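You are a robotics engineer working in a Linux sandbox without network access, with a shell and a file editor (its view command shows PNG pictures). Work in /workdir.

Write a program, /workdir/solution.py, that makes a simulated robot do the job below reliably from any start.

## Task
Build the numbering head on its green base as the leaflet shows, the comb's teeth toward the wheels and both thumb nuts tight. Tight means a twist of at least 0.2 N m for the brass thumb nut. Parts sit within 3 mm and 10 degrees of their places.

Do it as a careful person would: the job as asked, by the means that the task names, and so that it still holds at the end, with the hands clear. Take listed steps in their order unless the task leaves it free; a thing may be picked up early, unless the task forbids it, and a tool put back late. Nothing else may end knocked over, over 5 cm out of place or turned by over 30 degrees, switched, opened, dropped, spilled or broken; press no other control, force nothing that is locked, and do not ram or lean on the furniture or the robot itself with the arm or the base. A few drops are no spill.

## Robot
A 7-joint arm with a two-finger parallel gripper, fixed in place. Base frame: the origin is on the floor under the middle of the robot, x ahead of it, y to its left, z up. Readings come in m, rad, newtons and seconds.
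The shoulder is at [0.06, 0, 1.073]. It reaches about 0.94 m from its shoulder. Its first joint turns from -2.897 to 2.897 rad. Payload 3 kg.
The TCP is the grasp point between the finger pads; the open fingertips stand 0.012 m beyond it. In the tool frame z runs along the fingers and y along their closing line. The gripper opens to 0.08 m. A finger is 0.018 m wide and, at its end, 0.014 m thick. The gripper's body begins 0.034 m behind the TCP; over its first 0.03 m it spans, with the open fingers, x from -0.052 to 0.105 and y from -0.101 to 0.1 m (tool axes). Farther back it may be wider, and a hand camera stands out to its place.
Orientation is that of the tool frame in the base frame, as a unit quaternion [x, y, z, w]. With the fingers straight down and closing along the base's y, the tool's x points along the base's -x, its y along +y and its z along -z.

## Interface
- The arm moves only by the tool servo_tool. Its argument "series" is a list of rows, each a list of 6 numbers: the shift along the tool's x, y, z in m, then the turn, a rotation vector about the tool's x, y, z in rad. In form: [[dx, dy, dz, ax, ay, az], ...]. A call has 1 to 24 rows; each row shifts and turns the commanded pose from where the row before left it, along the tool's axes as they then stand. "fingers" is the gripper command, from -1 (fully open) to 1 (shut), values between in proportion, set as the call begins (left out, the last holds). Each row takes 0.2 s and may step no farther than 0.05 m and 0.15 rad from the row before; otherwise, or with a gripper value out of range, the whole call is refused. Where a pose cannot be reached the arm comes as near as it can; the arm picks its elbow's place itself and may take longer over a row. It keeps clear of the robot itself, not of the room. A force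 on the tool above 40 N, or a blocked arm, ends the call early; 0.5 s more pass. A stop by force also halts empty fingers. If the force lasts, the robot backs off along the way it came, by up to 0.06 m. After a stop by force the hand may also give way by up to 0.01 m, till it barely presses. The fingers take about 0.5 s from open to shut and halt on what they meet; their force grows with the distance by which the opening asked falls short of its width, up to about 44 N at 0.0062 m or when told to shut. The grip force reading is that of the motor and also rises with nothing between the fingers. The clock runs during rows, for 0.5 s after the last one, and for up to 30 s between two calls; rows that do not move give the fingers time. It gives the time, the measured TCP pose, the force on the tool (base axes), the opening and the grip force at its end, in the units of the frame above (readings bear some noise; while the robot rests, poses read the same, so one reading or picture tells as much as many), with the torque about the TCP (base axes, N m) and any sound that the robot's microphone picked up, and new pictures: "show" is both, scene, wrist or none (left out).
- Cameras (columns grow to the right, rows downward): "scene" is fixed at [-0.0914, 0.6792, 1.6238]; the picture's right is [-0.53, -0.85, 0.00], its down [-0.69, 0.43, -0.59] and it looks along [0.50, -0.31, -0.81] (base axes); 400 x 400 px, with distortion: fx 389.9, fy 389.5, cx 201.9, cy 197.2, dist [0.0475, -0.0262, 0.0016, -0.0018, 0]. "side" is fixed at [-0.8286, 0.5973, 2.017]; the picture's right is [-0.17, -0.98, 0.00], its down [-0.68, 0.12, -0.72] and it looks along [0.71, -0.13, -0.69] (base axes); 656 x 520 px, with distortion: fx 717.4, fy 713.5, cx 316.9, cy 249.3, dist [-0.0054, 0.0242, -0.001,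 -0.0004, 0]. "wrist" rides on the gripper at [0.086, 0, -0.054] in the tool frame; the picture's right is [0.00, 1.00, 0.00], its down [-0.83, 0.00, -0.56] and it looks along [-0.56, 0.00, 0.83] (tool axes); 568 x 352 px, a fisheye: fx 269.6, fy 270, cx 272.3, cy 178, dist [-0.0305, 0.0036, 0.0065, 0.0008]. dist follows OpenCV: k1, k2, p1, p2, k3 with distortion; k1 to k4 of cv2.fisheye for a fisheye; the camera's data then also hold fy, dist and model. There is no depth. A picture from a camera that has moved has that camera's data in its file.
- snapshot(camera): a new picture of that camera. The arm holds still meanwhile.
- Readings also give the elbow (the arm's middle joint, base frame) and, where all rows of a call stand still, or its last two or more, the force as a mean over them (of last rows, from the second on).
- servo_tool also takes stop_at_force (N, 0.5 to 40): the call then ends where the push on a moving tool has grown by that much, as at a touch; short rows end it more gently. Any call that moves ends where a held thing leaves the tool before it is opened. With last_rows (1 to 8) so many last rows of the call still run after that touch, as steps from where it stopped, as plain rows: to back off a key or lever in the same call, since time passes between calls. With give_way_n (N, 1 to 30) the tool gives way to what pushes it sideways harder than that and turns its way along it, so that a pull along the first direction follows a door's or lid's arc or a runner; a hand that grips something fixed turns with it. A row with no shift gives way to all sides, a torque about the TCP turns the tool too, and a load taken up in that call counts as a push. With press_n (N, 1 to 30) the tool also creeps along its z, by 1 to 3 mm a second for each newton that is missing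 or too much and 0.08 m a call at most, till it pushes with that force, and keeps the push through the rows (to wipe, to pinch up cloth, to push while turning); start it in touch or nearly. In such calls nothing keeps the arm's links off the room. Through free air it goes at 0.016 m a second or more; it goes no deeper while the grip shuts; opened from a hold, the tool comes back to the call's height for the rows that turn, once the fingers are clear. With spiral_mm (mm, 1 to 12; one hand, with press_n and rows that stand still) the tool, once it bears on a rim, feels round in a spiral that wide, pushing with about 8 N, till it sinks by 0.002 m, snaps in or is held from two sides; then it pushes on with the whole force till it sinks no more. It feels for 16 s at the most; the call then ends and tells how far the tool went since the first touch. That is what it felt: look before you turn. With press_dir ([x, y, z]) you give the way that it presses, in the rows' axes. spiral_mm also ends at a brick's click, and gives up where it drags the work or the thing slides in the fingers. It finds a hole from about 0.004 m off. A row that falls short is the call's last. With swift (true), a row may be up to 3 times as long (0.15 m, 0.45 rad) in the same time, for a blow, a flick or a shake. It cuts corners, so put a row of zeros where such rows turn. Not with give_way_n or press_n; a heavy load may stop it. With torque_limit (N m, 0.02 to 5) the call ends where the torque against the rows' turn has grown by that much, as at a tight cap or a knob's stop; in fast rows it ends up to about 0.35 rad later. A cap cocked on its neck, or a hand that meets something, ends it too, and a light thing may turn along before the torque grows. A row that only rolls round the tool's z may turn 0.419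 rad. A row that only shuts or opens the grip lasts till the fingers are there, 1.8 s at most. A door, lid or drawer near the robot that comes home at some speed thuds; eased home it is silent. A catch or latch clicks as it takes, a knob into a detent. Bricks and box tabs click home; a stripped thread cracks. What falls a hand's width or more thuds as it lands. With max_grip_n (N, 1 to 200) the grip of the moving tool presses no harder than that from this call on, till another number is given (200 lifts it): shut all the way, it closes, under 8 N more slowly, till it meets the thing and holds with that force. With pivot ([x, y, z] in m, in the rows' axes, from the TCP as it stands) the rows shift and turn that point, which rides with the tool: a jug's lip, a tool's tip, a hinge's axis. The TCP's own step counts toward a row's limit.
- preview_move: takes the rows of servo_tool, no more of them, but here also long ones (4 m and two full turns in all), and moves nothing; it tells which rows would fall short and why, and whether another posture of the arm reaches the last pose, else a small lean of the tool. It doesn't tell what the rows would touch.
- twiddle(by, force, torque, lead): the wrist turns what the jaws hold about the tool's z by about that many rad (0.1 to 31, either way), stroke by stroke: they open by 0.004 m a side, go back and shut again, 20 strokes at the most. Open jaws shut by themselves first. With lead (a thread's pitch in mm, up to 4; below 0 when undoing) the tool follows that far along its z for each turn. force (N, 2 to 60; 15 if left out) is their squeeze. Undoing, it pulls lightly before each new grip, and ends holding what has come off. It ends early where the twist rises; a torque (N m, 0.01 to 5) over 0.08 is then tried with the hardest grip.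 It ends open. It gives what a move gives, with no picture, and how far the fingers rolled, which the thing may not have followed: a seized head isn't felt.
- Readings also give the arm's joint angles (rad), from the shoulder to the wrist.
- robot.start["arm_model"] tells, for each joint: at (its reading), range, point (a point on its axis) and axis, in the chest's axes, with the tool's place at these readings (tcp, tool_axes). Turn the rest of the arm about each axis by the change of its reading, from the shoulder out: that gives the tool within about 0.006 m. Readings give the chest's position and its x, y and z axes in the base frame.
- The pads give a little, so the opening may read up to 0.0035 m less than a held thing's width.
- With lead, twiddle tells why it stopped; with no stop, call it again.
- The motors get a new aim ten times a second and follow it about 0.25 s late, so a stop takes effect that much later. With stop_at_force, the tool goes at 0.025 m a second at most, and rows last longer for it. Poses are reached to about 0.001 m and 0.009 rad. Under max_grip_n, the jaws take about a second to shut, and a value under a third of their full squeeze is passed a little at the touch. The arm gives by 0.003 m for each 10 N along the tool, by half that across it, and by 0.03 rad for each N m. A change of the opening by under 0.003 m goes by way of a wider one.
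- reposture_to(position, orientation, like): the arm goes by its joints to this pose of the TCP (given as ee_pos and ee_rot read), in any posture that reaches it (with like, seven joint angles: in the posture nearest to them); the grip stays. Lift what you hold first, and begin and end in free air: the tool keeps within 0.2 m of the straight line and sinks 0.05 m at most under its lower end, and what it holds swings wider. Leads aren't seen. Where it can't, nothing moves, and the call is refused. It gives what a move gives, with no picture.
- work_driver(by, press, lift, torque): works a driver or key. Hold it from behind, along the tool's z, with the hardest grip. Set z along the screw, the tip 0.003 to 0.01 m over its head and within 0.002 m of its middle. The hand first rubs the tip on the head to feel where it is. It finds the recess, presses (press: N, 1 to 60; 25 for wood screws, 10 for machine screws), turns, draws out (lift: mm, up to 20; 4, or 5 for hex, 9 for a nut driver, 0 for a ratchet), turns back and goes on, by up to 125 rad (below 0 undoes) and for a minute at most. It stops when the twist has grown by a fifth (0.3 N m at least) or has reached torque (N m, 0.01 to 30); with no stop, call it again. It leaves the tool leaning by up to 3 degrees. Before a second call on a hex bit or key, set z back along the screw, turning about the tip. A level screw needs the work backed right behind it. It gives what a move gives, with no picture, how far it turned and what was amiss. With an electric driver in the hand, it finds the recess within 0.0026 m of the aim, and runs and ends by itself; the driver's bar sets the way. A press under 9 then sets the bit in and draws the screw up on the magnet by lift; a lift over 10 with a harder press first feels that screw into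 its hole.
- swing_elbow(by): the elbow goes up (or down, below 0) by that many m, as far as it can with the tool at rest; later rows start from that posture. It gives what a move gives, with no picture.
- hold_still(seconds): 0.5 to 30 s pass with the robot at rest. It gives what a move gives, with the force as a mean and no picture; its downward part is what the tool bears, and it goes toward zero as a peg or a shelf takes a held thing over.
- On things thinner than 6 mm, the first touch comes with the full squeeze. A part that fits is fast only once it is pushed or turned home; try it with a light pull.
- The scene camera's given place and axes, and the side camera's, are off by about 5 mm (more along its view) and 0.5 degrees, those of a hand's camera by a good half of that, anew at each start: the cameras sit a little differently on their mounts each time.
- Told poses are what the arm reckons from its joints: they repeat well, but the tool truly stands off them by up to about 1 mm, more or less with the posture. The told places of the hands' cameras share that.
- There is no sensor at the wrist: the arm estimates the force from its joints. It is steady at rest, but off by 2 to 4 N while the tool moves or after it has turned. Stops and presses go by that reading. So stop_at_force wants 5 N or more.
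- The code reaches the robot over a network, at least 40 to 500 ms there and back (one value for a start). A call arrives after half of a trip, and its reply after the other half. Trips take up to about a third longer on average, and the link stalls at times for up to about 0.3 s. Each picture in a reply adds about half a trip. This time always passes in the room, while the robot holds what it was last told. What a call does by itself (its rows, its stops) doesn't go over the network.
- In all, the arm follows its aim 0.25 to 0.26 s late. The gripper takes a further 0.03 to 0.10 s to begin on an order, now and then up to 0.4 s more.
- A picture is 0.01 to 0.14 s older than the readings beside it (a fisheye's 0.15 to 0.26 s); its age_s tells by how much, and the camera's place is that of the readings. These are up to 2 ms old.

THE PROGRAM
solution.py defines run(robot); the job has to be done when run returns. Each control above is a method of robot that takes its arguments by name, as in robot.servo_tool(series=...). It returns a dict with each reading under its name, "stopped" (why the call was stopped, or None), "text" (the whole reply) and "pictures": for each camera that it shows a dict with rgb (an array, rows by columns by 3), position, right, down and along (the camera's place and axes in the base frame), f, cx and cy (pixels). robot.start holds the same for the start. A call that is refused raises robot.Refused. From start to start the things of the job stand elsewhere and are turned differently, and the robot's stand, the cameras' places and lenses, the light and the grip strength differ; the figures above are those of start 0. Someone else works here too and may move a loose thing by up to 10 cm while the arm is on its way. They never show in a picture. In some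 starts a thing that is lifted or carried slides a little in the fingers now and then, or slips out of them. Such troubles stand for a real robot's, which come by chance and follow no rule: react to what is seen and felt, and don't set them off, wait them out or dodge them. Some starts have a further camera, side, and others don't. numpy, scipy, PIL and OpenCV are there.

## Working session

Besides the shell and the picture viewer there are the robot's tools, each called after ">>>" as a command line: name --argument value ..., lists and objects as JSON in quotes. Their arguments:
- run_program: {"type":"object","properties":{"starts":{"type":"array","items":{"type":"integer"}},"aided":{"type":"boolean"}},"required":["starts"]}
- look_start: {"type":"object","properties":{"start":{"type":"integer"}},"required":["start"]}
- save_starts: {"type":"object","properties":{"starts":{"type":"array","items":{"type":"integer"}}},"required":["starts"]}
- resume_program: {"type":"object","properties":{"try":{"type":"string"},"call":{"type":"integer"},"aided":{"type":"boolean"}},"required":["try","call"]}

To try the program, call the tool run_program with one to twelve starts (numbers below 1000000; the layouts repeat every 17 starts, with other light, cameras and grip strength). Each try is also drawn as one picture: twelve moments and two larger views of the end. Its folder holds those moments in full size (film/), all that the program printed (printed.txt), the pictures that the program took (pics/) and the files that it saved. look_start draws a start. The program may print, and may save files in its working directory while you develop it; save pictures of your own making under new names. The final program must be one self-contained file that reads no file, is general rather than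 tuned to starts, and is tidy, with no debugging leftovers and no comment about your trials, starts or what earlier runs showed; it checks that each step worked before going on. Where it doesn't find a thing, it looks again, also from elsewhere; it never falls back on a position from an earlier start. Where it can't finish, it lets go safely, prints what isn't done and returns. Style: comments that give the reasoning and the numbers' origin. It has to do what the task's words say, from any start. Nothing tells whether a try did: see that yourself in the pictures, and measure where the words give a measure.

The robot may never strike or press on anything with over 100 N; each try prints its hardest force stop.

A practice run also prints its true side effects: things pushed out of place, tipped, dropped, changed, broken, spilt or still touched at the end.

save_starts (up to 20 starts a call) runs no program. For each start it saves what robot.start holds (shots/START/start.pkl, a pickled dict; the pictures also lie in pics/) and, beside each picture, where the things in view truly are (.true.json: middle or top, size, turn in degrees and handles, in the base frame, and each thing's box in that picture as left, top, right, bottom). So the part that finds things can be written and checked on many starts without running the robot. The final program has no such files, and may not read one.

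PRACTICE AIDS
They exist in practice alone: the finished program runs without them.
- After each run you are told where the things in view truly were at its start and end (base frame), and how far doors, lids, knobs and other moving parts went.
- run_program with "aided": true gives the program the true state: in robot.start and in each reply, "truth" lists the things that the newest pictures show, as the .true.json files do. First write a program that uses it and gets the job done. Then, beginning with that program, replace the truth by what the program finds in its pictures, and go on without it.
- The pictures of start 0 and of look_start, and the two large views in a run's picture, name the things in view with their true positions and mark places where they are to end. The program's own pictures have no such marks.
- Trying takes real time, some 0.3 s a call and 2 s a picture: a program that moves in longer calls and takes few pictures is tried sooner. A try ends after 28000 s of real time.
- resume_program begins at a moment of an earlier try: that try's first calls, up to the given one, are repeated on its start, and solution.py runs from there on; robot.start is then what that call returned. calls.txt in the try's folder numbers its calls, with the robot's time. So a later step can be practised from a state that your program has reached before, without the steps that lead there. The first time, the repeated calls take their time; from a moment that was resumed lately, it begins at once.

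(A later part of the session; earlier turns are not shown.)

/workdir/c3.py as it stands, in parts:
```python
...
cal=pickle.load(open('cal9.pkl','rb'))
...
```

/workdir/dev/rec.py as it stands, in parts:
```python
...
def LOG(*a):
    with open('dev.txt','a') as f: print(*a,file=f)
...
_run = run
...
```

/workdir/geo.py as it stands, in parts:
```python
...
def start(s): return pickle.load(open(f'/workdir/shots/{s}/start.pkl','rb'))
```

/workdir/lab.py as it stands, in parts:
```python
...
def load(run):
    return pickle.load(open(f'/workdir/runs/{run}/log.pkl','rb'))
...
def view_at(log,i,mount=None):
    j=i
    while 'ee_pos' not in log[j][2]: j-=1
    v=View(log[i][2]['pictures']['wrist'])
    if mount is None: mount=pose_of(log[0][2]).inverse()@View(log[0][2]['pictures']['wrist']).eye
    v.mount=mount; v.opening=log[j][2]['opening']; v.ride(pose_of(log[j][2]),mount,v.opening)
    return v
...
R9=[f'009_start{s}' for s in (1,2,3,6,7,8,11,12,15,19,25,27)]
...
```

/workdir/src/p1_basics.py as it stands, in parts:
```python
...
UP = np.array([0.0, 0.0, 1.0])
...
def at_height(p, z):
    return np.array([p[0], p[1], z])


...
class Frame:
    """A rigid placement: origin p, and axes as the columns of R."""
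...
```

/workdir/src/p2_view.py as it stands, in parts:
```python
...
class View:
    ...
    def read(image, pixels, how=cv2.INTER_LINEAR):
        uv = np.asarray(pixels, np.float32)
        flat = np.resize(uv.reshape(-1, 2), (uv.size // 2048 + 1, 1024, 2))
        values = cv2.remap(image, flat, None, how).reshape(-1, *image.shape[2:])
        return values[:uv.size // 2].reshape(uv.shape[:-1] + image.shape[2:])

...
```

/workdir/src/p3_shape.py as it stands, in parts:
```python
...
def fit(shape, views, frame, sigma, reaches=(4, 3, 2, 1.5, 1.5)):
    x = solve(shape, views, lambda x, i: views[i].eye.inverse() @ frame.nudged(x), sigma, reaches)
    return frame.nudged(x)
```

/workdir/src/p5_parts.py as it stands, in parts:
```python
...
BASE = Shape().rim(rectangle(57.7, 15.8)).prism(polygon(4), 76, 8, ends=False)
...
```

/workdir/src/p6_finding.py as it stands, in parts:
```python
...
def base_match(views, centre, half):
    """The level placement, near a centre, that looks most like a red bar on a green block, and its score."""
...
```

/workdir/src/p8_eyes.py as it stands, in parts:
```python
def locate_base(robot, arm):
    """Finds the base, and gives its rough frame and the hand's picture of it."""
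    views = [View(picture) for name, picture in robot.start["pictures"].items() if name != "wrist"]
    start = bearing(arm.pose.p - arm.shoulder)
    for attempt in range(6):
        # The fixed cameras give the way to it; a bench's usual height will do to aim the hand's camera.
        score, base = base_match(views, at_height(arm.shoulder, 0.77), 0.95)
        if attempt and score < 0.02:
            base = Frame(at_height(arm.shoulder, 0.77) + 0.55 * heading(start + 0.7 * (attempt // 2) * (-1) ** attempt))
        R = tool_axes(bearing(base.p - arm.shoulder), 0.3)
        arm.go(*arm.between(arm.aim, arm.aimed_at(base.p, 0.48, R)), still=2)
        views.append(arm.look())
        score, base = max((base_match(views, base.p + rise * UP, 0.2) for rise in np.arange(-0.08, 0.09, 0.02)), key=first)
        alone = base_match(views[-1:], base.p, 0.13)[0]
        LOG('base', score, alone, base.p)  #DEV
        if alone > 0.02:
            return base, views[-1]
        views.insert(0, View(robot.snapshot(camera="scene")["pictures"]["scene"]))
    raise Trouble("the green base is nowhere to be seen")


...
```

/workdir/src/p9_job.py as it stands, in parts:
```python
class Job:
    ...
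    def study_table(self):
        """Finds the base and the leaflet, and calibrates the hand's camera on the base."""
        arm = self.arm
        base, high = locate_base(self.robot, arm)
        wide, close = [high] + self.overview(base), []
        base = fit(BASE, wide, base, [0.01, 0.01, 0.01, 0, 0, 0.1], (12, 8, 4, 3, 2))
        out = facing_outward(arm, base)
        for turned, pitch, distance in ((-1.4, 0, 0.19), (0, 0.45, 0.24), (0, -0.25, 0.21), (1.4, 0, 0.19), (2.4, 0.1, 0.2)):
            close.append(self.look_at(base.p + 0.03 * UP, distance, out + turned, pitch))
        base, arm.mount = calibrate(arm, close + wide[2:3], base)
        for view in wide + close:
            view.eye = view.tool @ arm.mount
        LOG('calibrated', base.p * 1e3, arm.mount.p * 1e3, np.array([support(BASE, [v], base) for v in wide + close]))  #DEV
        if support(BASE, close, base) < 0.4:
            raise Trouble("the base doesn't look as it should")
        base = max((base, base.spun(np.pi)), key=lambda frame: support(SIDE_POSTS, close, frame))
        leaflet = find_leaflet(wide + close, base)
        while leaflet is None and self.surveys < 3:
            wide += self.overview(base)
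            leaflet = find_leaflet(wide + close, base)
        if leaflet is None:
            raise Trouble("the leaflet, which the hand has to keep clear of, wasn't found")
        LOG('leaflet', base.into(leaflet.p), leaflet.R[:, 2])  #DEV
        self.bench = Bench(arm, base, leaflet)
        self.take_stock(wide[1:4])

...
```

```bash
                continue
            arrived = self.lower(pose, tip)
            depth = tip - arm.pose.out(load.points)[:, 2].min()
            LOG(' thread', arrived, 'depth %.1f' % (depth * 1e3), 'drop %.0f' % (((pose @ load.frame).p - goal.p)[2] * 1e3), 'F', arm.now["wrist_force"], 'yaw %.2f' % arm.yaw_and_lean(pose)[0])  #DEV
            if kind is COMB and not arrived and 5 * MM < depth < 20 * MM:
                arrived = self.feel_in(pose)
                depth = tip - arm.pose.out(load.points)[:, 2].min()
            if arrived or depth > (24 if kind.tall else 9) * MM:
                return
            self.rise(max(depth, 0) + 12 * MM)
        raise Trouble("it doesn't go over its post")

    def feel_in(self, pose):
        """Feels for the square post's shoulder with the comb, which has only 0.4 mm of play on it."""
        arm = self.arm
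        for nudge in NUDGES[1:]:
            arm.go(Frame(at_height(pose.p, arm.pose.p[2] + 2 * MM) + 0.5 * nudge, pose.R), step=0.005)
            start = arm.pose.p[2]
            arrived = arm.go(pose.moved(0.5 * nudge), step=0.004, stop_at_force=8)
            self.check_load()
            LOG('  feel', nudge * 1e3, arrived, (start - arm.pose.p[2]) * 1e3)  #DEV
            if arrived or start - arm.pose.p[2] > 12 * MM:
                return arrived
        return False

    # The thumb nuts

    def start_nut(self, pose, goal):
        """Sets a nut on its stud and gives it most of a turn; a light pull tells if the thread has caught."""
        arm, tip = self.arm, self.bench.base.p[2] + POST_TIP
        touched = not self.lower(pose, tip, force=6)
        LOG(' nut touch', touched, 'depth %.1f' % ((tip - arm.pose.out(self.load.points)[:, 2].min()) * 1e3), arm.now["wrist_force"])  #DEV
        axis, z0 = Frame(at_height((pose @ self.load.frame).p, 0)), arm.pose.p[2]
        start = Frame(at_height(pose.p, z0), pose.R)
        turning = [axis.spun(-angle) @ axis.inverse() @ start for angle in np.arange(0.14, 4.3, 0.14)]
        arm.go(*turning, press_n=5)
        arm.take_over(arm.now)
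        self.check_load()
        low = arm.pose
        caught = not arm.go(low.raised(5 * MM), step=0.002, stop_at_force=6)
        LOG('  turned, sank %.1f' % ((z0 - low.p[2]) * 1e3), 'caught', caught, 'rose %.1f' % ((arm.pose.p[2] - low.p[2]) * 1e3), arm.now["wrist_force"], arm.now["stopped"])  #DEV
        self.check_load()
        if caught:
            arm.go(low)
        else:
            self.rise(12 * MM)
        return caught

    def tighten(self, goal):
        """Runs a started nut down till it sits on the plate and takes the twist."""
        arm = self.arm
        frame = arm.pose @ self.load.frame
        arm.grip(NUT.width + RELEASE)
        self.load = None
        for _ in range(8):
            over = max(frame.p[2] - goal.p[2], 0)
            arm.go(Frame(goal.p + (over + NUT.pinch[1] - NUT.pinch[0] + MM) * UP, tool_axes(bearing(-arm.aim.R[:, 0]))), step=0.005, still=1)
            reply = self.robot.twiddle(by=31, force=15, torque=TWIST, lead=1.0)
            arm.take_over(reply)
            arm.grip(NUT.width + RELEASE)
            self.rise(22 * MM)
            guesses = [goal.raised(height) for height in np.arange(0, 9, 2) * MM]
            score, frame = best_fit(NUT, [arm.look()], guesses, 0.4 * MM, 2 * MM)
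            LOG(' twiddle', reply["stopped"], reply.get("fingers rolled"), reply.get("sound"), 'sup %.2f' % score, (frame.p - goal.p) * 1e3, ERR(NUT, frame))  #DEV
            NOTE('nut', NUT.name, frame, arm.mount)  #DEV
            if score < 0.3:
                raise Trouble("it came off its stud")
            if reply["stopped"] and "torque asked" in reply["stopped"] and frame.p[2] - goal.p[2] < 2 * MM:
                return
            if QUICK: return  #DEV
        raise Trouble("it doesn't come tight")

    # The whole job

    def is_seated(self, kind, goal):
        view = self.arm.look()
        guesses = [goal.spun(spin) for spin in kind.spins()] if kind is RATCHET else [goal]
        score, frame = best_fit(kind, [view], guesses, 0.5 * MM, 1.5 * MM, reaches=(3, 2, 1.5, 1.5))
        LOG(' seat sup %.2f' % score, (frame.p - goal.p) * 1e3, ERR(kind, frame), 't', self.arm.now["t"])  #DEV
        NOTE('seat', kind.name, frame, self.arm.mount)  #DEV
        return score > 0.25 and np.linalg.norm(frame.p - goal.p) < 2.5 * MM

    def install(self, kind, goal):
        for _ in range(6):
            try:
                if not self.load:
                    self.fetch(kind, goal)
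                self.thread(goal)
                if kind is NUT:
                    return self.tighten(goal)
                self.let_go()
                if self.is_seated(kind, goal):
                    return
                raise Trouble("it isn't on its seat")
            except Trouble as trouble:
                print(f"{kind.name}: {trouble}")
                LOG('TROUBLE', kind.name, trouble, 'call', len(REC.log) - 1, self.arm.now.get('sound'))  #DEV
                if not self.load:
                    self.arm.grip(max(self.arm.opening, kind.width + RELEASE))
                self.rise(30 * MM)
                if not self.load:
                    self.take_stock(self.overview(self.bench.base))
        raise Trouble(f"gave up on the {kind.name}")

    def build(self):
        self.study_table()
        while self.steps:
            kind, place = self.steps[0]
            goal = self.bench.base @ place
            LOG('STEP', 17 - len(self.steps), kind.name, 'call', len(REC.log) - 1)  #DEV
            SAVE(self)  #DEV
            self.install(kind, goal)
            self.bench.built.append(Part(kind, goal))
            self.steps.pop(0)


def run(robot):
    job = Job(robot)
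    try:
        job.build()
        print("The numbering head is built and both thumb nuts are tight.")
    except Trouble as trouble:
        print(f"Stopped: {trouble}. Not fitted: {', '.join(kind.name for kind, _ in job.steps)}.")
    job.rise(0.08)
E
python3 - <<'E'
p=open('/workdir/src/p1_basics.py').read()
p=p.replace('''counts as half an edge
''','''counts as half an edge
RELEASE = 12 * MM   # how much wider than a part the fingers open to let it go
TWIST = 0.35        # N m: 0.2 is asked for, and the wrist only estimates it
# Where to aim, one after the other, when a part misses its post: the tips' chamfers catch 1.5 mm.
NUDGES = 1.4 * MM * np.array([(0, 0, 0), (1, 0, 0), (-1, 0, 0), (0, 1, 0), (0, -1, 0), (1, 1, 0), (-1, -1, 0), (1, -1, 0), (-1, 1, 0)])
''')
open('/workdir/src/p1_basics.py','w').write(p)
E
cat > dev/rec.py <<'E'


import pickle as _pickle, time as _time
np.set_printoptions(linewidth=200, suppress=True, precision=2)
QUICK = False
class _Rec:
    def __init__(s, robot):
        s._r = robot; s.start = robot.start; s.Refused = robot.Refused; s.log = [('start', {}, robot.start)]; s.notes=[]
        s.truth = robot.start.get('truth')
    def __getattr__(s, name):
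        f = getattr(s._r, name)
        def call(**k):
            r = f(**k); s.log.append((name, k, r))
            if r.get('truth'): s.truth = r['truth']
            if r.get('sound'): LOG('   sound', r['sound'], 'call', len(s.log)-1)
            return r
        return call
def NOTE(*a): REC.notes.append((len(REC.log)-1,)+tuple((x.p,x.R) if isinstance(x,Frame) else x for x in a))
def LOG(*a):
    with open('dev.txt','a') as f: print(*a,file=f)
_KN={'ratchet':RATCHET,'steel':STEEL,'letter':BRASS,'sleeve':SLEEVE,'comb':COMB,'plate':PLATE,'nut':NUT}
def ERR(kind,frame):
    T=[t for t in REC.truth or [] if any(n in t['name'] and k is kind for n,k in _KN.items())]
    if not T: return ''
    c=frame.out([0.006*(kind is COMB),0,-kind.height/2]); t=min(T,key=lambda t:np.linalg.norm(c-t['centre']))
    return 'err %s tilt %s'%(((c-t['centre'])*1e3).round(1),t['tilt'])+(' dyaw %.0f'%np.degrees(wrap(bearing(frame.R[:,0])-np.radians(t['yaw']))) if kind.flat_sides else '')
def STOCK(bench): LOG('stock',[(p.kind.name[-5:],*(p.middle*1e3).round().astype(int).tolist()) for p in bench.loose])
def SAVE(job):
    F=lambda f:(f.p,f.R); b=job.bench
    REC.notes.append((len(REC.log)-1,'state',dict(mount=F(job.arm.mount),base=F(b.base),fixed=b.fixed,raised=b.raised,steps=len(job.steps),loose=[(p.kind.name,F(p.frame)) for p in b.loose])))
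_run = run
def run(robot):
    global REC
    REC = _Rec(robot)
    try: _run(REC)
    finally:
        LOG('END t',[r['t'] for _,_,r in REC.log if 't' in r][-1],'cpu %.0f'%_time.process_time())
        _pickle.dump((REC.log, REC.notes), open('log.pkl', 'wb'))
E
cat > build.py <<'E'
"""python3 build.py [dev|quick|final] [extra files]: joins src/p*.py into solution.py."""
import sys,glob
mode=sys.argv[1]
text=''.join(open(f).read() for f in sorted(glob.glob('/workdir/src/p*.py')))
if mode=='final':
    text=''.join(l for l in text.splitlines(True) if '#DEV' not in l)
else:
    text+=''.join(open(f).read() for f in sys.argv[2:])
    rec=open('/workdir/dev/rec.py').read()
    text+=rec.replace('QUICK = False','QUICK = True') if mode=='quick' else rec
compile(text,'solution.py','exec')
open('/workdir/solution.py','w').write(text); print(len(text.splitlines()),'lines')
E
python3 build.py dev
cat > e5.py <<'E'
exec(open('/workdir/c3.py').read().split("if __name__")[0])
LOG=lambda *a:None
class Rb: pass
for r in R9[int(sys.argv[1])::int(sys.argv[2])]:
    log,notes=load(r); M=Frame(*cal[r][2:]); B=Frame(*cal[r][:2]); views=[view_at(log,n[0],M) for n in notes]
    rb=Rb(); rb.start=log[0][2]; job=Job(rb); arm=job.arm; arm.mount=M
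    t0=time.time(); fx=[View(p) for n,p in rb.start['pictures'].items() if n!='wrist']
    s,b=base_match(fx,at_height(arm.shoulder,0.77),0.95); t1=time.time()
    s2,b2=max((base_match(fx+views[:1], b.p + rise * UP, 0.2) for rise in np.arange(-0.08, 0.09, 0.02)), key=first)
    print(r,'base %.3f %.3f %.3f'%(s,s2,base_match(views[:1],b2.p,0.13)[0]),(b.p-B.p)*1e3,(b2.p-B.p)*1e3,'%.1fs %.1fs'%(t1-t0,time.time()-t1))
    L=find_leaflet(views[:4]+views[6:],B); job.bench=bench=Bench(arm,B,L); STOCK=lambda b:None
    t0=time.time(); job.take_stock(views[1:4]); T=all_truth(log)
    bad=[p.kind.name for p in bench.loose if not any(kind_of(t) is p.kind and np.linalg.norm(true_frame(t).p-p.frame.p)<0.004 for t in T)]
    print('   stock',len(bench.loose),bad,'%.1fs'%(time.time()-t0),'spot',B.into(job.free_spot(NUT).p)); line='  '; t0=time.time()
    for kind,place in STEPS:
        goal=B@place; parts=job.candidates(kind); pl=None
        for part in parts:
            pl=bench.plan(part,goal)
            if pl: break
        tag=''
        if not pl: goal2=job.free_spot(kind); part=parts[0]; pl=bench.plan(part,goal2); tag='*'
        if pl:
            pose,op=pl; held=pose.inverse()@part.frame; rel=bench.release(kind,held,goal2 if tag else goal)[1]
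            room=bench.room(pose,hand_boxes(op),bench.obstacles(pose.p,part))
            line+=' %s%s l%.1f r%.1f d%.0f;'%(kind.name[-4:],tag,np.linalg.norm(arm.yaw_and_lean(pose)[1]),room,((rel@held).p-(goal2 if tag else goal).p)[2]*1e3)
        else: line+=' %s NONE;'%kind.name
        bench.loose.remove(part); bench.built.append(Part(kind,goal))
    print(line,'%.1fs'%(time.time()-t0))
E
nproc; for i in 0 1 2 3; do OMP_NUM_THREADS=1 python3 e5.py $i 4 > o$i.txt 2>&1 & done; wait; cat o[0-3].txt
```

```text
1277 lines
2
009_start1 base 0.320 0.524 0.201 [-8.99  2.69  0.58] [  3.01   2.69 -19.42] 1.6s 2.4s
   stock 16 [] 8.2s spot [ 0.17  0.17 -0.02]
   chet l0.0 r1.1 d48; heel l0.0 r1.1 d42; chet l0.0 r1.2 d36; heel l0.0 r2.5 d30; chet l0.0 r1.8 d24; heel l0.0 r1.1 d18; chet l0.0 r1.3 d12; heel l0.3 r1.4 d14; chet l0.0 r1.7 d8; heel l0.4 r1.3 d6; heel l0.0 r2.4 d6; eeve l0.0 r3.3 d0; comb l0.0 r2.9 d0; late l0.0 r1.1 d4;  nut l0.0 r1.2 d0;  nut l0.0 r1.2 d0; 16.0s
009_start7 base 0.324 0.559 0.195 [-4.48 -6.16  1.16] [  3.52  -6.16 -18.84] 2.2s 2.4s
   stock 16 [] 9.5s spot [ 0.08  0.14 -0.02]
   chet l0.0 r1.1 d48; heel l0.0 r1.6 d42; chet l0.0 r1.7 d36; heel l0.0 r1.6 d30; chet l0.0 r1.7 d24; heel l0.0 r1.6 d18; chet l0.0 r1.1 d12; heel l0.0 r1.7 d6; chet l0.0 r1.7 d8; heel l0.0 r1.6 d2; heel l0.0 r2.5 d6; eeve l0.0 r14.9 d0; comb l0.0 r1.0 d16; late l0.0 r1.0 d4;  nut l0.0 r1.0 d0;  nut l0.0 r1.1 d0; 16.5s
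009_start15 base 0.428 0.598 0.193 [-10.71   5.88   1.65] [  5.29  -6.12 -18.35] 2.2s 3.3s
   stock 16 [] 10.0s spot [-0.01  0.15 -0.02]
   chet l0.0 r1.1 d48; heel l0.0 r2.3 d42; chet l0.0 r1.3 d36; heel l0.0 r1.4 d30; chet l0.0 r1.7 d24; heel l0.0 r1.4 d18; chet l0.0 r1.1 d12; heel l0.0 r2.3 d6; chet l0.0 r1.7 d8; heel l0.1 r1.2 d2; heel l0.0 r2.7 d6; eeve l0.8 r3.4 d0; comb l0.0 r16.4 d0; late l0.0 r1.3 d2;  nut l0.0 r1.0 d0;  nut* l0.3 r1.0 d0; 13.3s
009_start2 base 0.527 0.758 0.253 [-6.22 -4.19  0.63] [-2.22 -4.19  0.63] 1.6s 1.8s
   stock 16 [] 3.5s spot [-0.01  0.15 -0.02]
   chet l0.0 r1.2 d48; heel l0.0 r1.2 d42; chet l0.0 r1.5 d36; heel l0.0 r1.3 d30; chet l0.0 r1.1 d24; heel l0.0 r2.5 d18; chet l0.0 r1.6 d12; heel l0.0 r1.1 d6; chet l0.0 r1.6 d8; heel l0.0 r1.3 d2; heel l0.0 r2.6 d6; eeve l0.0 r2.3 d0; comb l0.0 r16.3 d0; late l0.0 r1.1 d4;  nut l0.0 r1.3 d0;  nut* l0.4 r1.4 d0; 17.9s
009_start8 base 0.442 0.567 0.199 [-1.28  8.44  0.94] [-17.28   4.44  20.94] 1.8s 3.1s
   stock 16 [] 9.4s spot [ 0.21  0.18 -0.02]
   chet l0.0 r1.2 d48; heel l0.0 r2.0 d42; chet l0.0 r1.1 d36; heel l0.0 r1.5 d30; chet l0.0 r1.7 d24; heel l0.0 r1.6 d18; chet l0.0 r1.1 d12; heel l0.0 r1.6 d6; chet l0.0 r1.8 d8; heel l0.0 r1.9 d2; heel l0.0 r2.7 d6; eeve l0.0 r2.0 d0; comb l0.0 r2.0 d0; late l0.1 r1.0 d6;  nut l0.0 r1.4 d0;  nut l0.0 r1.1 d0; 15.1s
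009_start19 base 0.289 0.484 0.206 [ 6.42 -7.85  0.63] [ 2.42 -3.85  0.63] 2.2s 3.2s
   stock 16 [] 10.5s spot [-0.01  0.15 -0.02]
   chet l0.0 r1.1 d48; heel l0.0 r1.2 d42; chet l0.0 r1.7 d36; heel l0.0 r1.2 d30; chet l0.0 r1.2 d24; heel l0.0 r3.0 d18; chet l0.0 r1.6 d12; heel l0.0 r1.1 d6; chet l0.0 r1.7 d8; heel l0.0 r1.3 d2; heel l0.0 r2.7 d6; eeve l0.0 r2.3 d0; comb l0.0 r16.3 d0; late l0.0 r1.1 d4;  nut l0.0 r1.4 d0;  nut* l0.3 r1.0 d0; 17.1s
009_start3 base 0.431 0.598 0.182 [-3.07 -6.11  0.77] [-3.07 -2.11  0.77] 1.7s 2.8s
   stock 16 [] 7.8s spot [-0.01  0.15 -0.02]
   chet l0.0 r1.2 d48; heel l0.0 r1.7 d42; chet l0.0 r1.1 d36; heel l0.0 r1.0 d30; chet l0.0 r1.7 d24; heel l0.0 r1.7 d18; chet l0.0 r1.1 d12; heel l0.1 r2.1 d10; chet l0.0 r1.7 d8; heel l0.4 r1.1 d6; heel l0.1 r2.2 d6; eeve l0.0 r16.3 d0; comb l0.0 r1.1 d0; late l0.0 r1.2 d4;  nut l0.0 r1.4 d0;  nut* l0.5 r0.9 d0; 15.4s
009_start11 base 0.229 0.424 0.191 [ 8.23 -0.03  1.06] [  0.23  -0.03 -18.94] 1.9s 2.3s
   stock 16 [] 9.3s spot [ 0.06  0.15 -0.02]
   chet l0.0 r1.1 d48; heel l0.0 r2.4 d42; chet l0.0 r1.1 d36; heel l0.0 r2.5 d30; chet l0.0 r1.7 d24; heel l0.0 r1.4 d18; chet l0.0 r1.2 d12; heel l0.0 r2.5 d6; chet l0.0 r1.7 d8; heel l0.0 r2.7 d2; heel l0.0 r1.6 d6; eeve l0.0 r1.8 d0; comb l0.0 r16.1 d0; late l0.0 r1.1 d4;  nut l0.0 r1.1 d0;  nut l0.0 r1.0 d0; 15.4s
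009_start25 base 0.346 0.532 0.208 [-5.33  4.4   0.73] [-5.33  0.4   0.73] 2.1s 3.3s
   stock 16 [] 7.7s spot [ 0.21  0.18 -0.02]
   chet l0.0 r1.2 d48; heel l0.0 r2.1 d42; chet l0.0 r1.2 d36; heel l0.0 r1.5 d30; chet l0.0 r1.7 d24; heel l0.0 r1.6 d18; chet l0.0 r1.2 d12; heel l0.0 r1.6 d6; chet l0.0 r1.8 d8; heel l0.0 r1.7 d2; heel l0.0 r2.6 d6; eeve l0.0 r1.8 d0; comb l0.0 r2.1 d0; late l0.1 r0.9 d6;  nut l0.0 r1.5 d0;  nut l0.0 r1.2 d0; 16.7s
009_start6 base 0.292 0.507 0.214 [ 0.83 -3.77 -0.15] [ 0.83 -3.77 -0.15] 1.7s 2.4s
   stock 16 [] 8.7s spot [-0.01  0.15 -0.02]
   chet l0.0 r1.2 d48; heel l0.0 r1.7 d42; chet l0.0 r1.1 d36; heel l0.0 r1.7 d30; chet l0.0 r1.7 d24; heel l0.0 r1.1 d18; chet l0.0 r1.1 d12; heel l0.0 r1.0 d6; chet l0.0 r1.6 d8; heel l0.0 r1.9 d2; heel l0.0 r2.4 d6; eeve l0.0 r1.3 d0; comb l0.0 r8.8 d0; late l0.0 r1.3 d2;  nut l0.0 r1.3 d0;  nut l0.0 r1.1 d0; 16.0s
009_start12 base 0.379 0.567 0.194 [-3.79  0.21  0.29] [-3.79  0.21  0.29] 2.2s 3.1s
   stock 16 [] 9.5s spot [ 0.04  0.15 -0.02]
   chet l0.0 r1.1 d48; heel l0.0 r2.1 d42; chet l0.0 r1.1 d36; heel l0.0 r2.1 d30; chet l0.0 r1.8 d24; heel l0.0 r1.8 d18; chet l0.0 r1.1 d12; heel l0.0 r1.6 d6; chet l0.0 r1.8 d8; heel l0.0 r2.1 d2; heel l0.0 r2.6 d6; eeve l0.0 r1.7 d0; comb l0.0 r16.4 d0; late l0.0 r1.3 d2;  nut l0.0 r1.2 d0;  nut* l0.4 r1.1 d0; 17.8s
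009_start27 base 0.318 0.504 0.195 [-7.75  0.96  0.82] [-7.75  0.96  0.82] 2.1s 3.7s
   stock 16 [] 9.5s spot [ 0.08  0.14 -0.02]
   chet l0.0 r1.1 d48; heel l0.0 r1.3 d42; chet l0.0 r1.2 d36; heel l0.0 r3.1 d30; chet l0.0 r1.9 d24; heel l0.0 r1.3 d18; chet l0.0 r1.1 d12; heel l0.0 r1.2 d6; chet l0.0 r2.1 d8; heel l0.0 r2.9 d2; heel l0.0 r3.0 d6; eeve l0.0 r1.9 d0; comb l0.5 r1.0 d8; late l0.0 r0.9 d2;  nut l0.0 r1.2 d0;  nut l0.0 r1.1 d0; 13.1s
```

```bash
cd /workdir; python3 - <<'E'
p=open('src/p8_eyes.py').read()
p=p.replace('''        score, base = max((base_match(views, base.p + rise * UP, 0.2) for rise in np.arange(-0.08, 0.09, 0.02)), key=first)
        alone = base_match(views[-1:], base.p, 0.13)[0]
        LOG('base', score, alone, base.p)  #DEV
        if alone > 0.02:
            return base, views[-1]
''','''        score, base = base_match(views[-1:], base.p, 0.4)
        LOG('base', score, base.p)  #DEV
        if score > 0.05:
            return base, views[-1]
''').replace('attempt and score < 0.02','attempt and score < 0.05')
open('src/p8_eyes.py','w').write(p)
p=open('src/p9_job.py').read()
p=p.replace('''        base = fit(BASE, wide, base,''','''        # Its height shows only now, from pictures that are far apart.
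        _, base = max((base_match(wide, base.p + rise * UP, 0.16) for rise in np.arange(-8, 9) * 0.01), key=first)
        base = fit(BASE, wide, base,''')
open('src/p9_job.py','w').write(p)
E
cat > e6.py <<'E'
exec(open('/workdir/c3.py').read().split("if __name__")[0])
for r in R9:
    log,notes=load(r); B=Frame(*cal[r][:2]); views=[view_at(log,n[0]) for n in notes]
    s,b=base_match(views[:1],at_height(B.p+0.02,0.77),0.4); t0=time.time()
    _, b2 = max((base_match(views[:4], b.p + rise * UP, 0.16) for rise in np.arange(-8, 9) * 0.01), key=first)
    b3 = fit(BASE, views[:4], b2, [0.01, 0.01, 0.01, 0, 0, 0.1], (12, 8, 4, 3, 2))
    print(r,'%.2f'%s,(b.p-B.p)*1e3,(b2.p-B.p)*1e3,(b3.p-B.p)*1e3,'%.1f'%(time.time()-t0))
E
python3 e6.py; python3 build.py dev; git add -A src dev build.py lab.py >/dev/null; git commit -qm "first full job"
```

```text
009_start1 0.20 [0.   0.   0.58] [ 0.    4.   -9.42] [-0.08  2.17  0.34] 2.6
009_start2 0.25 [-4.   -8.    0.63] [-4.   -4.   -9.37] [-2.21 -4.   -3.72] 2.8
009_start3 0.19 [-4.   -4.    0.77] [-4.    0.   -9.23] [-3.5  -0.52 -0.17] 2.6
009_start6 0.21 [ 0.   -4.   -0.15] [  0.     0.   -10.15] [ 0.33 -1.9   0.03] 2.8
009_start7 0.20 [-4.   -4.    1.16] [ 0.    0.   -8.84] [-0.4   0.98 -3.76] 2.6
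009_start8 0.20 [ 0.   -8.    0.94] [ 0.   -4.   -9.06] [-1.28 -1.48 -2.16] 2.6
009_start11 0.19 [ 0.   -4.    1.06] [  4.     0.   -18.94] [ 2.82  1.3  -6.71] 2.6
009_start12 0.19 [ 0.   -4.    0.29] [ 0.    0.   -9.71] [ 0.98  0.36 -1.16] 2.6
009_start15 0.20 [-4.   -4.    1.65] [-4.    0.   -8.35] [-3.22 -1.54 -1.77] 2.7
009_start19 0.21 [  0.   -12.     0.63] [  0.   -12.     0.63] [ 0.29 -8.77  3.64] 2.5
009_start25 0.21 [ 4.   -4.    0.73] [ 4.   -4.   -9.27] [ 2.82 -1.26 -1.2 ] 2.5
009_start27 0.19 [-4.    0.    0.82] [ 0.    4.   -9.18] [-1.34  3.25  4.06] 2.5
1278 linesbash: git: command not found
bash: git: command not found
```

>>> run_program --starts '[1,3,15,27]' --aided true

```text
start 1: the program crashed; ended at 36 s after 18 calls; force stops 0; side effects: none; picture: runs/010_start1/film.png
truly, at the start (base frame, m): black ratchet middle [0.356, 0.367, 0.763], turned -55.0 degrees; steel number wheel middle [0.07, 0.82, 0.765], turned -76.0 degrees; black ratchet middle [0.393, 0.315, 0.763], turned -42.0 degrees; steel number wheel middle [0.088, 0.752, 0.765], turned -4.0 degrees; black ratchet middle [0.43, 0.262, 0.763], turned -29.0 degrees; steel number wheel middle [0.105, 0.684, 0.765], turned 68.0 degrees; black ratchet middle [0.409, 0.404, 0.763], turned -16.0 degrees; steel number wheel middle [0.138, 0.837, 0.765], turned 140.0 degrees; black ratchet middle [0.446, 0.352, 0.763], turned -3.0 degrees; steel number wheel middle [0.173, 0.701, 0.765], turned -148.0 degrees; brass letter wheel middle [0.155, 0.769, 0.765], turned -76.0 degrees; blue pawl comb middle [0.423, 0.623, 0.775], turned 56.0 degrees; brass sleeve middle [0.231, 0.51, 0.775], turned -111.0 degrees; red top plate middle [0.528, 0.437, 0.759],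 turned -42.0 degrees; brass thumb nut middle [0.631, 0.477, 0.747], turned -35.0 degrees; brass thumb nut middle [0.486, 0.596, 0.747], turned 133.0 degrees
truly, at the end (base frame, m): black ratchet middle [0.356, 0.367, 0.763], turned -55.0 degrees; steel number wheel middle [0.07, 0.82, 0.765], turned -76.0 degrees; black ratchet middle [0.393, 0.315, 0.763], turned -42.0 degrees; steel number wheel middle [0.088, 0.752, 0.765], turned -4.0 degrees; black ratchet middle [0.43, 0.262, 0.763], turned -29.0 degrees; steel number wheel middle [0.105, 0.684, 0.765], turned 68.0 degrees; black ratchet middle [0.409, 0.404, 0.763], turned -16.0 degrees; steel number wheel middle [0.138, 0.837, 0.765], turned 140.0 degrees; black ratchet middle [0.446, 0.352, 0.763], turned -3.0 degrees; steel number wheel middle [0.173, 0.701, 0.765], turned -148.0 degrees; brass letter wheel middle [0.155, 0.769, 0.765], turned -76.0 degrees; blue pawl comb middle [0.423, 0.623, 0.775], turned 56.0 degrees; brass sleeve middle [0.231, 0.51, 0.775], turned -111.0 degrees; red top plate middle [0.528, 0.437, 0.759], turned -42.0 degrees; brass thumb nut middle [0.631, 0.477, 0.747], turned -35.0 degrees; brass thumb nut middle [0.486, 0.596, 0.747], turned 133.0 degrees
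Traceback (most recent call last):
  File "solution.py", line 1275, in run
    try: _run(REC)
         ~~~~^^^^^
  File "solution.py", line 1236, in run
    job.build()
    ~~~~~~~~~^^
  File "solution.py", line 1228, in build
    self.install(kind, goal)
    ~~~~~~~~~~~~^^^^^^^^^^^^
  File "solution.py", line 1203, in install
    self.fetch(kind, goal)
    ~~~~~~~~~~^^^^^^^^^^^^
  File "solution.py", line 980, in fetch
    if self.pick(part, goal):
       ~~~~~~~~~^^^^^^^^^^^^
  File "solution.py", line 996, in pick
    self.travel(pose.raised(part.points[:, 2].max() + 18 * MM - lowest(pose, hand_boxes(opening))), opening)
    ~~~~~~~~~~~^^^^^^^^^^^^^^^^^^^^^^^^^^^^^^^^^^^^^^^^^^^^^^^^^^^^^^^^^^^^^^^^^^^^^^^^^^^^^^^^^^^^^^^^^^^^^
  File "solution.py", line 892, in travel
    path = self.bench.path(start, goal, boxes) if self.bench else self.arm.between(start, goal)
           ~~~~~~~~~~~~~~~^^^^^^^^^^^^^^^^^^^^
  File "solution.py", line 781, in path
    return [a] * (a.p[2] > start.p[2]) + across + [goal] * (b.p[2] > goal.p[2])
           ~~~~^~~~~~~~~~~~~~~~~~~~~~~
TypeError: can't multiply sequence by non-int of type 'numpy.bool'

start 3: the program crashed; ended at 32 s after 18 calls; force stops 0; side effects: none; picture: runs/010_start3/film.png
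truly, at the start (base frame, m): black ratchet middle [0.491, 0.319, 0.763], turned -45.0 degrees; steel number wheel middle [0.192, 0.772, 0.765], turned -51.0 degrees; black ratchet middle [0.536, 0.274, 0.763], turned -32.0 degrees; steel number wheel middle [0.236, 0.717, 0.765], turned 21.0 degrees; black ratchet middle [0.582, 0.229, 0.763], turned -19.0 degrees; steel number wheel middle [0.28, 0.662, 0.765], turned 93.0 degrees; black ratchet middle [0.536, 0.364, 0.763], turned -6.0 degrees; steel number wheel middle [0.247, 0.815, 0.765], turned 165.0 degrees; black ratchet middle [0.582, 0.319, 0.763], turned 7.0 degrees; steel number wheel middle [0.334, 0.706, 0.765], turned -123.0 degrees; brass letter wheel middle [0.291, 0.761, 0.765], turned -51.0 degrees; blue pawl comb middle [0.48, 0.657, 0.775], turned 142.0 degrees; brass sleeve middle [0.113, 0.714, 0.775], turned -13.0 degrees; red top plate middle [0.653, 0.401, 0.759], turned -29.0 degrees; brass thumb nut middle [0.528, 0.158, 0.747], turned -17.0 degrees; brass thumb nut middle [0.818, 0.392, 0.747], turned -128.0 degrees
truly, at the end (base frame, m): black ratchet middle [0.491, 0.319, 0.763], turned -45.0 degrees; steel number wheel middle [0.192, 0.772, 0.765], turned -51.0 degrees; black ratchet middle [0.536, 0.274, 0.763], turned -32.0 degrees; steel number wheel middle [0.236, 0.717, 0.765], turned 21.0 degrees; black ratchet middle [0.582, 0.229, 0.763], turned -19.0 degrees; steel number wheel middle [0.28, 0.662, 0.765], turned 93.0 degrees; black ratchet middle [0.536, 0.364, 0.763], turned -6.0 degrees; steel number wheel middle [0.247, 0.815, 0.765], turned 165.0 degrees; black ratchet middle [0.582, 0.319, 0.763], turned 7.0 degrees; steel number wheel middle [0.334, 0.706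, 0.765], turned -123.0 degrees; brass letter wheel middle [0.291, 0.761, 0.765], turned -51.0 degrees; blue pawl comb middle [0.48, 0.657, 0.775], turned 142.0 degrees; brass sleeve middle [0.113, 0.714, 0.775], turned -13.0 degrees; red top plate middle [0.653, 0.401, 0.759], turned -29.0 degrees; brass thumb nut middle [0.528, 0.158, 0.747], turned -17.0 degrees; brass thumb nut middle [0.818, 0.392, 0.747], turned -128.0 degrees
Traceback (most recent call last):
  File "solution.py", line 1275, in run
    try: _run(REC)
         ~~~~^^^^^
  File "solution.py", line 1236, in run
    job.build()
    ~~~~~~~~~^^
  File "solution.py", line 1228, in build
    self.install(kind, goal)
    ~~~~~~~~~~~~^^^^^^^^^^^^
  File "solution.py", line 1203, in install
    self.fetch(kind, goal)
    ~~~~~~~~~~^^^^^^^^^^^^
  File "solution.py", line 980, in fetch
    if self.pick(part, goal):
       ~~~~~~~~~^^^^^^^^^^^^
  File "solution.py", line 996, in pick
    self.travel(pose.raised(part.points[:, 2].max() + 18 * MM - lowest(pose, hand_boxes(opening))), opening)
    ~~~~~~~~~~~^^^^^^^^^^^^^^^^^^^^^^^^^^^^^^^^^^^^^^^^^^^^^^^^^^^^^^^^^^^^^^^^^^^^^^^^^^^^^^^^^^^^^^^^^^^^^
  File "solution.py", line 892, in travel
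    path = self.bench.path(start, goal, boxes) if self.bench else self.arm.between(start, goal)
           ~~~~~~~~~~~~~~~^^^^^^^^^^^^^^^^^^^^
  File "solution.py", line 781, in path
    return [a] * (a.p[2] > start.p[2]) + across + [goal] * (b.p[2] > goal.p[2])
           ~~~~^~~~~~~~~~~~~~~~~~~~~~~
TypeError: can't multiply sequence by non-int of type 'numpy.bool'

start 15: the program crashed; ended at 33 s after 18 calls; force stops 0; side effects: none; picture: runs/010_start15/film.png
truly, at the start (base frame, m): black ratchet middle [0.499, 0.358, 0.763], turned -73.0 degrees; steel number wheel middle [0.136, 0.727, 0.765], turned -48.0 degrees; black ratchet middle [0.517, 0.297, 0.763], turned -60.0 degrees; steel number wheel middle [0.183, 0.675, 0.765], turned 24.0 degrees; black ratchet middle [0.536, 0.236, 0.763], turned -47.0 degrees; steel number wheel middle [0.23, 0.623, 0.765], turned 96.0 degrees; black ratchet middle [0.56, 0.377, 0.763], turned -34.0 degrees; steel number wheel middle [0.189, 0.774, 0.765], turned 168.0 degrees; black ratchet middle [0.579, 0.315, 0.763], turned -21.0 degrees; steel number wheel middle [0.282, 0.669, 0.765], turned -120.0 degrees; brass letter wheel middle [0.235, 0.722, 0.765], turned -48.0 degrees; blue pawl comb middle [0.168, 0.53, 0.775], turned -9.0 degrees; brass sleeve middle [0.34, 0.84, 0.775], turned -153.0 degrees; red top plate middle [0.648, 0.434, 0.759], turned -51.0 degrees; brass thumb nut middle [0.826, 0.26, 0.747], turned -76.0 degrees; brass thumb nut middle [0.721, 0.33, 0.747], turned -121.0 degrees
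truly, at the end (base frame, m): black ratchet middle [0.499, 0.358, 0.763], turned -73.0 degrees; steel number wheel middle [0.136, 0.727, 0.765], turned -48.0 degrees; black ratchet middle [0.517, 0.297, 0.763], turned -60.0 degrees; steel number wheel middle [0.183, 0.675, 0.765], turned 24.0 degrees; black ratchet middle [0.536, 0.236, 0.763], turned -47.0 degrees; steel number wheel middle [0.23, 0.623, 0.765], turned 96.0 degrees; black ratchet middle [0.56, 0.377, 0.763], turned -34.0 degrees; steel number wheel middle [0.189, 0.774, 0.765], turned 168.0 degrees; black ratchet middle [0.579, 0.315, 0.763], turned -21.0 degrees; steel number wheel middle [0.282, 0.669, 0.765], turned -120.0 degrees; brass letter wheel middle [0.235, 0.722, 0.765], turned -48.0 degrees; blue pawl comb middle [0.168, 0.53, 0.775], turned -9.0 degrees; brass sleeve middle [0.34, 0.84, 0.775], turned -153.0 degrees; red top plate middle [0.648, 0.434, 0.759], turned -51.0 degrees; brass thumb nut middle [0.826, 0.26, 0.747], turned -76.0 degrees; brass thumb nut middle [0.721, 0.33, 0.747], turned -121.0 degrees
Traceback (most recent call last):
  File "solution.py", line 1275, in run
    try: _run(REC)
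         ~~~~^^^^^
  File "solution.py", line 1236, in run
    job.build()
    ~~~~~~~~~^^
  File "solution.py", line 1228, in build
    self.install(kind, goal)
    ~~~~~~~~~~~~^^^^^^^^^^^^
  File "solution.py", line 1203, in install
    self.fetch(kind, goal)
    ~~~~~~~~~~^^^^^^^^^^^^
  File "solution.py", line 980, in fetch
    if self.pick(part, goal):
       ~~~~~~~~~^^^^^^^^^^^^
  File "solution.py", line 996, in pick
    self.travel(pose.raised(part.points[:, 2].max() + 18 * MM - lowest(pose, hand_boxes(opening))), opening)
    ~~~~~~~~~~~^^^^^^^^^^^^^^^^^^^^^^^^^^^^^^^^^^^^^^^^^^^^^^^^^^^^^^^^^^^^^^^^^^^^^^^^^^^^^^^^^^^^^^^^^^^^^
  File "solution.py", line 892, in travel
    path = self.bench.path(start, goal, boxes) if self.bench else self.arm.between(start, goal)
           ~~~~~~~~~~~~~~~^^^^^^^^^^^^^^^^^^^^
  File "solution.py", line 781, in path
    return [a] * (a.p[2] > start.p[2]) + across + [goal] * (b.p[2] > goal.p[2])
           ~~~~^~~~~~~~~~~~~~~~~~~~~~~
TypeError: can't multiply sequence by non-int of type 'numpy.bool'

start 27: the program crashed; ended at 32 s after 18 calls; force stops 0; side effects: none; picture: runs/010_start27/film.png
truly, at the start (base frame, m): black ratchet middle [0.296, 0.221, 0.763], turned -45.0 degrees; steel number wheel middle [0.061, 0.582, 0.765], turned -74.0 degrees; black ratchet middle [0.34, 0.175, 0.763], turned -32.0 degrees; steel number wheel middle [0.08, 0.515, 0.765], turned -2.0 degrees; black ratchet middle [0.385, 0.129, 0.763], turned -19.0 degrees; steel number wheel middle [0.1, 0.448, 0.765], turned 70.0 degrees; black ratchet middle [0.341, 0.266, 0.763], turned -6.0 degrees; steel number wheel middle [0.128, 0.602, 0.765], turned 142.0 degrees; black ratchet middle [0.386, 0.22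, 0.763], turned 7.0 degrees; steel number wheel middle [0.167, 0.467, 0.765], turned -146.0 degrees; brass letter wheel middle [0.148, 0.535, 0.765], turned -74.0 degrees; blue pawl comb middle [0.391, 0.67, 0.775], turned -137.0 degrees; brass sleeve middle [0.338, 0.523, 0.775], turned -47.0 degrees; red top plate middle [0.546, 0.324, 0.759], turned -69.0 degrees; brass thumb nut middle [0.611, 0.155, 0.747], turned -98.0 degrees; brass thumb nut middle [0.546, 0.141, 0.747], turned 80.0 degrees
truly, at the end (base frame, m): black ratchet middle [0.296, 0.221, 0.763], turned -45.0 degrees; steel number wheel middle [0.061, 0.582, 0.765], turned -74.0 degrees; black ratchet middle [0.34, 0.175, 0.763], turned -32.0 degrees; steel number wheel middle [0.08, 0.515, 0.765], turned -2.0 degrees; black ratchet middle [0.385, 0.129, 0.763], turned -19.0 degrees; steel number wheel middle [0.1, 0.448, 0.765], turned 70.0 degrees; black ratchet middle [0.341, 0.266, 0.763], turned -6.0 degrees; steel number wheel middle [0.128, 0.602, 0.765], turned 142.0 degrees; black ratchet middle [0.386, 0.22, 0.763], turned 7.0 degrees; steel number wheel middle [0.167, 0.467, 0.765], turned -146.0 degrees; brass letter wheel middle [0.148, 0.535, 0.765], turned -74.0 degrees; blue pawl comb middle [0.391, 0.67, 0.775], turned -137.0 degrees; brass sleeve middle [0.338, 0.523, 0.775], turned -47.0 degrees; red top plate middle [0.546, 0.324, 0.759], turned -69.0 degrees; brass thumb nut middle [0.611, 0.155, 0.747], turned -98.0 degrees; brass thumb nut middle [0.546, 0.141, 0.747], turned 80.0 degrees
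Traceback (most recent call last):
  File "solution.py", line 1275, in run
    try: _run(REC)
         ~~~~^^^^^
  File "solution.py", line 1236, in run
    job.build()
    ~~~~~~~~~^^
  File "solution.py", line 1228, in build
    self.install(kind, goal)
    ~~~~~~~~~~~~^^^^^^^^^^^^
  File "solution.py", line 1203, in install
    self.fetch(kind, goal)
    ~~~~~~~~~~^^^^^^^^^^^^
  File "solution.py", line 980, in fetch
    if self.pick(part, goal):
       ~~~~~~~~~^^^^^^^^^^^^
  File "solution.py", line 996, in pick
    self.travel(pose.raised(part.points[:, 2].max() + 18 * MM - lowest(pose, hand_boxes(opening))), opening)
    ~~~~~~~~~~~^^^^^^^^^^^^^^^^^^^^^^^^^^^^^^^^^^^^^^^^^^^^^^^^^^^^^^^^^^^^^^^^^^^^^^^^^^^^^^^^^^^^^^^^^^^^^
  File "solution.py", line 892, in travel
    path = self.bench.path(start, goal, boxes) if self.bench else self.arm.between(start, goal)
           ~~~~~~~~~~~~~~~^^^^^^^^^^^^^^^^^^^^
  File "solution.py", line 781, in path
    return [a] * (a.p[2] > start.p[2]) + across + [goal] * (b.p[2] > goal.p[2])
           ~~~~^~~~~~~~~~~~~~~~~~~~~~~
TypeError: can't multiply sequence by non-int of type 'numpy.bool'
```

```bash
cd /workdir; python3 - <<'E'
p=open('src/p7_bench.py').read()
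p=p.replace("return [a] * (a.p[2] > start.p[2]) + across + [goal] * (b.p[2] > goal.p[2])","return ([a] if a.p[2] > start.p[2] else []) + across + ([goal] if b.p[2] > goal.p[2] else [])")
open('src/p7_bench.py','w').write(p)
p=open('dev/rec.py').read()
p=p.replace("    try: _run(REC)\n","    try: _run(REC)\n    except Exception as e:\n        import traceback; LOG(traceback.format_exc()); print('CRASH', repr(e))\n")
open('dev/rec.py','w').write(p)
E
cat runs/010_start*/dev.txt | cut -c1-220; python3 build.py dev
```

```text
base 0.2042486071586609 [0.33 0.57 0.77]
calibrated [331.44 571.53 769.86] [ 87.13  -3.8  -53.51] [0.68 0.78 0.72 0.52 0.68 0.82 0.79 0.77 0.7 ]
leaflet [-0.09 -0.29  0.1 ] [-0.63 -0.6   0.49]
  found black ratchet [-0.4  -0.39 -0.38 -0.37 -0.36]
  found steel wheel [-0.65 -0.63 -0.58 -0.5  -0.49]
  found brass wheel [-0.54 -0.3  -0.28]
  found sleeve [-0.78]
  found comb [-0.75]
  found top plate [-0.62 -0.36 -0.33]
  found thumb nut [-0.7  -0.67 -0.28]
stock [('tchet', 358, 367, 763), ('tchet', 410, 404, 763), ('tchet', 447, 351, 763), ('tchet', 431, 262, 763), ('tchet', 394, 314, 763), ('wheel', 173, 701, 765), ('wheel', 105, 684, 765), ('wheel', 88, 752, 765), ('whee
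STEP 1 black ratchet call 18
END t 35.1 cpu 10
base 0.1995542049407959 [0.43 0.53 0.77]
calibrated [436.63 535.81 769.7 ] [ 85.56  -0.46 -56.9 ] [0.72 0.74 0.78 0.58 0.76 0.81 0.82 0.77 0.79]
leaflet [ 0.02 -0.26  0.1 ] [-0.74 -0.44  0.5 ]
  found black ratchet [-0.47 -0.45 -0.43 -0.42 -0.41]
  found steel wheel [-0.74 -0.73 -0.71 -0.69 -0.64]
  found brass wheel [-0.66]
  found sleeve [-0.85]
  found comb [-0.7  -0.28]
  found top plate [-0.67 -0.36 -0.35]
  found thumb nut [-0.77 -0.74]
stock [('tchet', 536, 235, 763), ('tchet', 560, 377, 763), ('tchet', 499, 358, 763), ('tchet', 579, 315, 763), ('tchet', 517, 297, 763), ('wheel', 182, 674, 766), ('wheel', 229, 622, 766), ('wheel', 281, 669, 766), ('whe
STEP 1 black ratchet call 18
END t 33.0 cpu 10
base 0.20128986239433289 [0.36 0.39 0.77]
calibrated [365.71 393.01 769.36] [ 85.62   2.98 -50.67] [0.37 0.19 0.68 0.16 0.72 0.62 0.45 0.78 0.69]
leaflet [-0.11 -0.24  0.1 ] [-0.67 -0.56  0.49]
  found black ratchet [-0.29 -0.29 -0.29]
  found steel wheel [-0.5  -0.42 -0.4  -0.39 -0.37]
  found brass wheel [-0.39]
  found sleeve [-0.64 -0.31]
  found comb [-0.5]
  found top plate [-0.51 -0.32]
  found thumb nut [-0.59 -0.59]
stock [('tchet', 337, 175, 762), ('tchet', 382, 129, 762), ('tchet', 384, 220, 763), ('wheel', 60, 580, 764), ('wheel', 167, 468, 766), ('wheel', 128, 600, 765), ('wheel', 79, 513, 765), ('wheel', 99, 447, 766), ('wheel'
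STEP 1 black ratchet call 18
END t 32.1 cpu 10
base 0.18135966360569 [0.43 0.53 0.77]
calibrated [437.18 536.11 769.26] [ 84.38  -0.92 -53.59] [0.66 0.58 0.77 0.65 0.75 0.81 0.78 0.73 0.72]
leaflet [-0.08 -0.29  0.1 ] [-0.61 -0.62  0.49]
  found black ratchet [-0.38 -0.37 -0.36 -0.35 -0.34]
  found steel wheel [-0.65 -0.63 -0.62 -0.57 -0.55]
  found brass wheel [-0.54 -0.31 -0.29]
  found sleeve [-0.84]
  found comb [-0.7  -0.33]
  found top plate [-0.71 -0.41 -0.4 ]
  found thumb nut [-0.7  -0.67]
stock [('tchet', 582, 228, 762), ('tchet', 492, 319, 762), ('tchet', 536, 364, 762), ('tchet', 582, 319, 762), ('tchet', 537, 273, 762), ('wheel', 279, 662, 765), ('wheel', 334, 706, 765), ('wheel', 236, 717, 765), ('whe
STEP 1 black ratchet call 18
END t 31.9 cpu 10
1280 lines
```

>>> run_program --starts '[3]' --aided true

```text
start 3: the program ran to its end; ended at 818 s after 282 calls; force stops 0; side effects: none; picture: runs/011_start3/film.png
truly, at the start (base frame, m): black ratchet middle [0.491, 0.319, 0.763], turned -45.0 degrees; steel number wheel middle [0.192, 0.772, 0.765], turned -51.0 degrees; black ratchet middle [0.536, 0.274, 0.763], turned -32.0 degrees; steel number wheel middle [0.236, 0.717, 0.765], turned 21.0 degrees; black ratchet middle [0.582, 0.229, 0.763], turned -19.0 degrees; steel number wheel middle [0.28, 0.662, 0.765], turned 93.0 degrees; black ratchet middle [0.536, 0.364, 0.763], turned -6.0 degrees; steel number wheel middle [0.247, 0.815, 0.765], turned 165.0 degrees; black ratchet middle [0.582, 0.319, 0.763], turned 7.0 degrees; steel number wheel middle [0.334, 0.706, 0.765], turned -123.0 degrees; brass letter wheel middle [0.291, 0.761, 0.765], turned -51.0 degrees; blue pawl comb middle [0.48, 0.657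, 0.775], turned 142.0 degrees; brass sleeve middle [0.113, 0.714, 0.775], turned -13.0 degrees; red top plate middle [0.653, 0.401, 0.759], turned -29.0 degrees; brass thumb nut middle [0.528, 0.158, 0.747], turned -17.0 degrees; brass thumb nut middle [0.818, 0.392, 0.747], turned -128.0 degrees
truly, at the end (base frame, m): black ratchet middle [0.437, 0.535, 0.772], turned 13.0 degrees; steel number wheel middle [0.436, 0.535, 0.814], turned -37.0 degrees; black ratchet middle [0.437, 0.535, 0.784], turned 18.0 degrees; steel number wheel middle [0.437, 0.535, 0.79], turned 20.0 degrees; black ratchet middle [0.436, 0.535, 0.796], turned 49.0 degrees; steel number wheel middle [0.437, 0.535, 0.778], turned 92.0 degrees; black ratchet middle [0.436, 0.535, 0.808], turned 48.0 degrees; steel number wheel middle [0.436, 0.535, 0.826], turned 179.0 degrees; black ratchet middle [0.437, 0.534, 0.82], turned 54.0 degrees; steel number wheel middle [0.436, 0.535, 0.802], turned -124.0 degrees; brass letter wheel middle [0.436, 0.535, 0.833], turned -37.0 degrees; blue pawl comb middle [0.411, 0.561, 0.805], turned -46.0 degrees; brass sleeve middle [0.467, 0.504, 0.805], turned 11.0 degrees; red top plate middle [0.437, 0.535, 0.843], turned 134.0 degrees; brass thumb nut middle [0.466, 0.504, 0.853], turned 174.0 degrees; brass thumb nut middle [0.407, 0.566, 0.853], turned -140.0 degrees
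The numbering head is built and both thumb nuts are tight.
```

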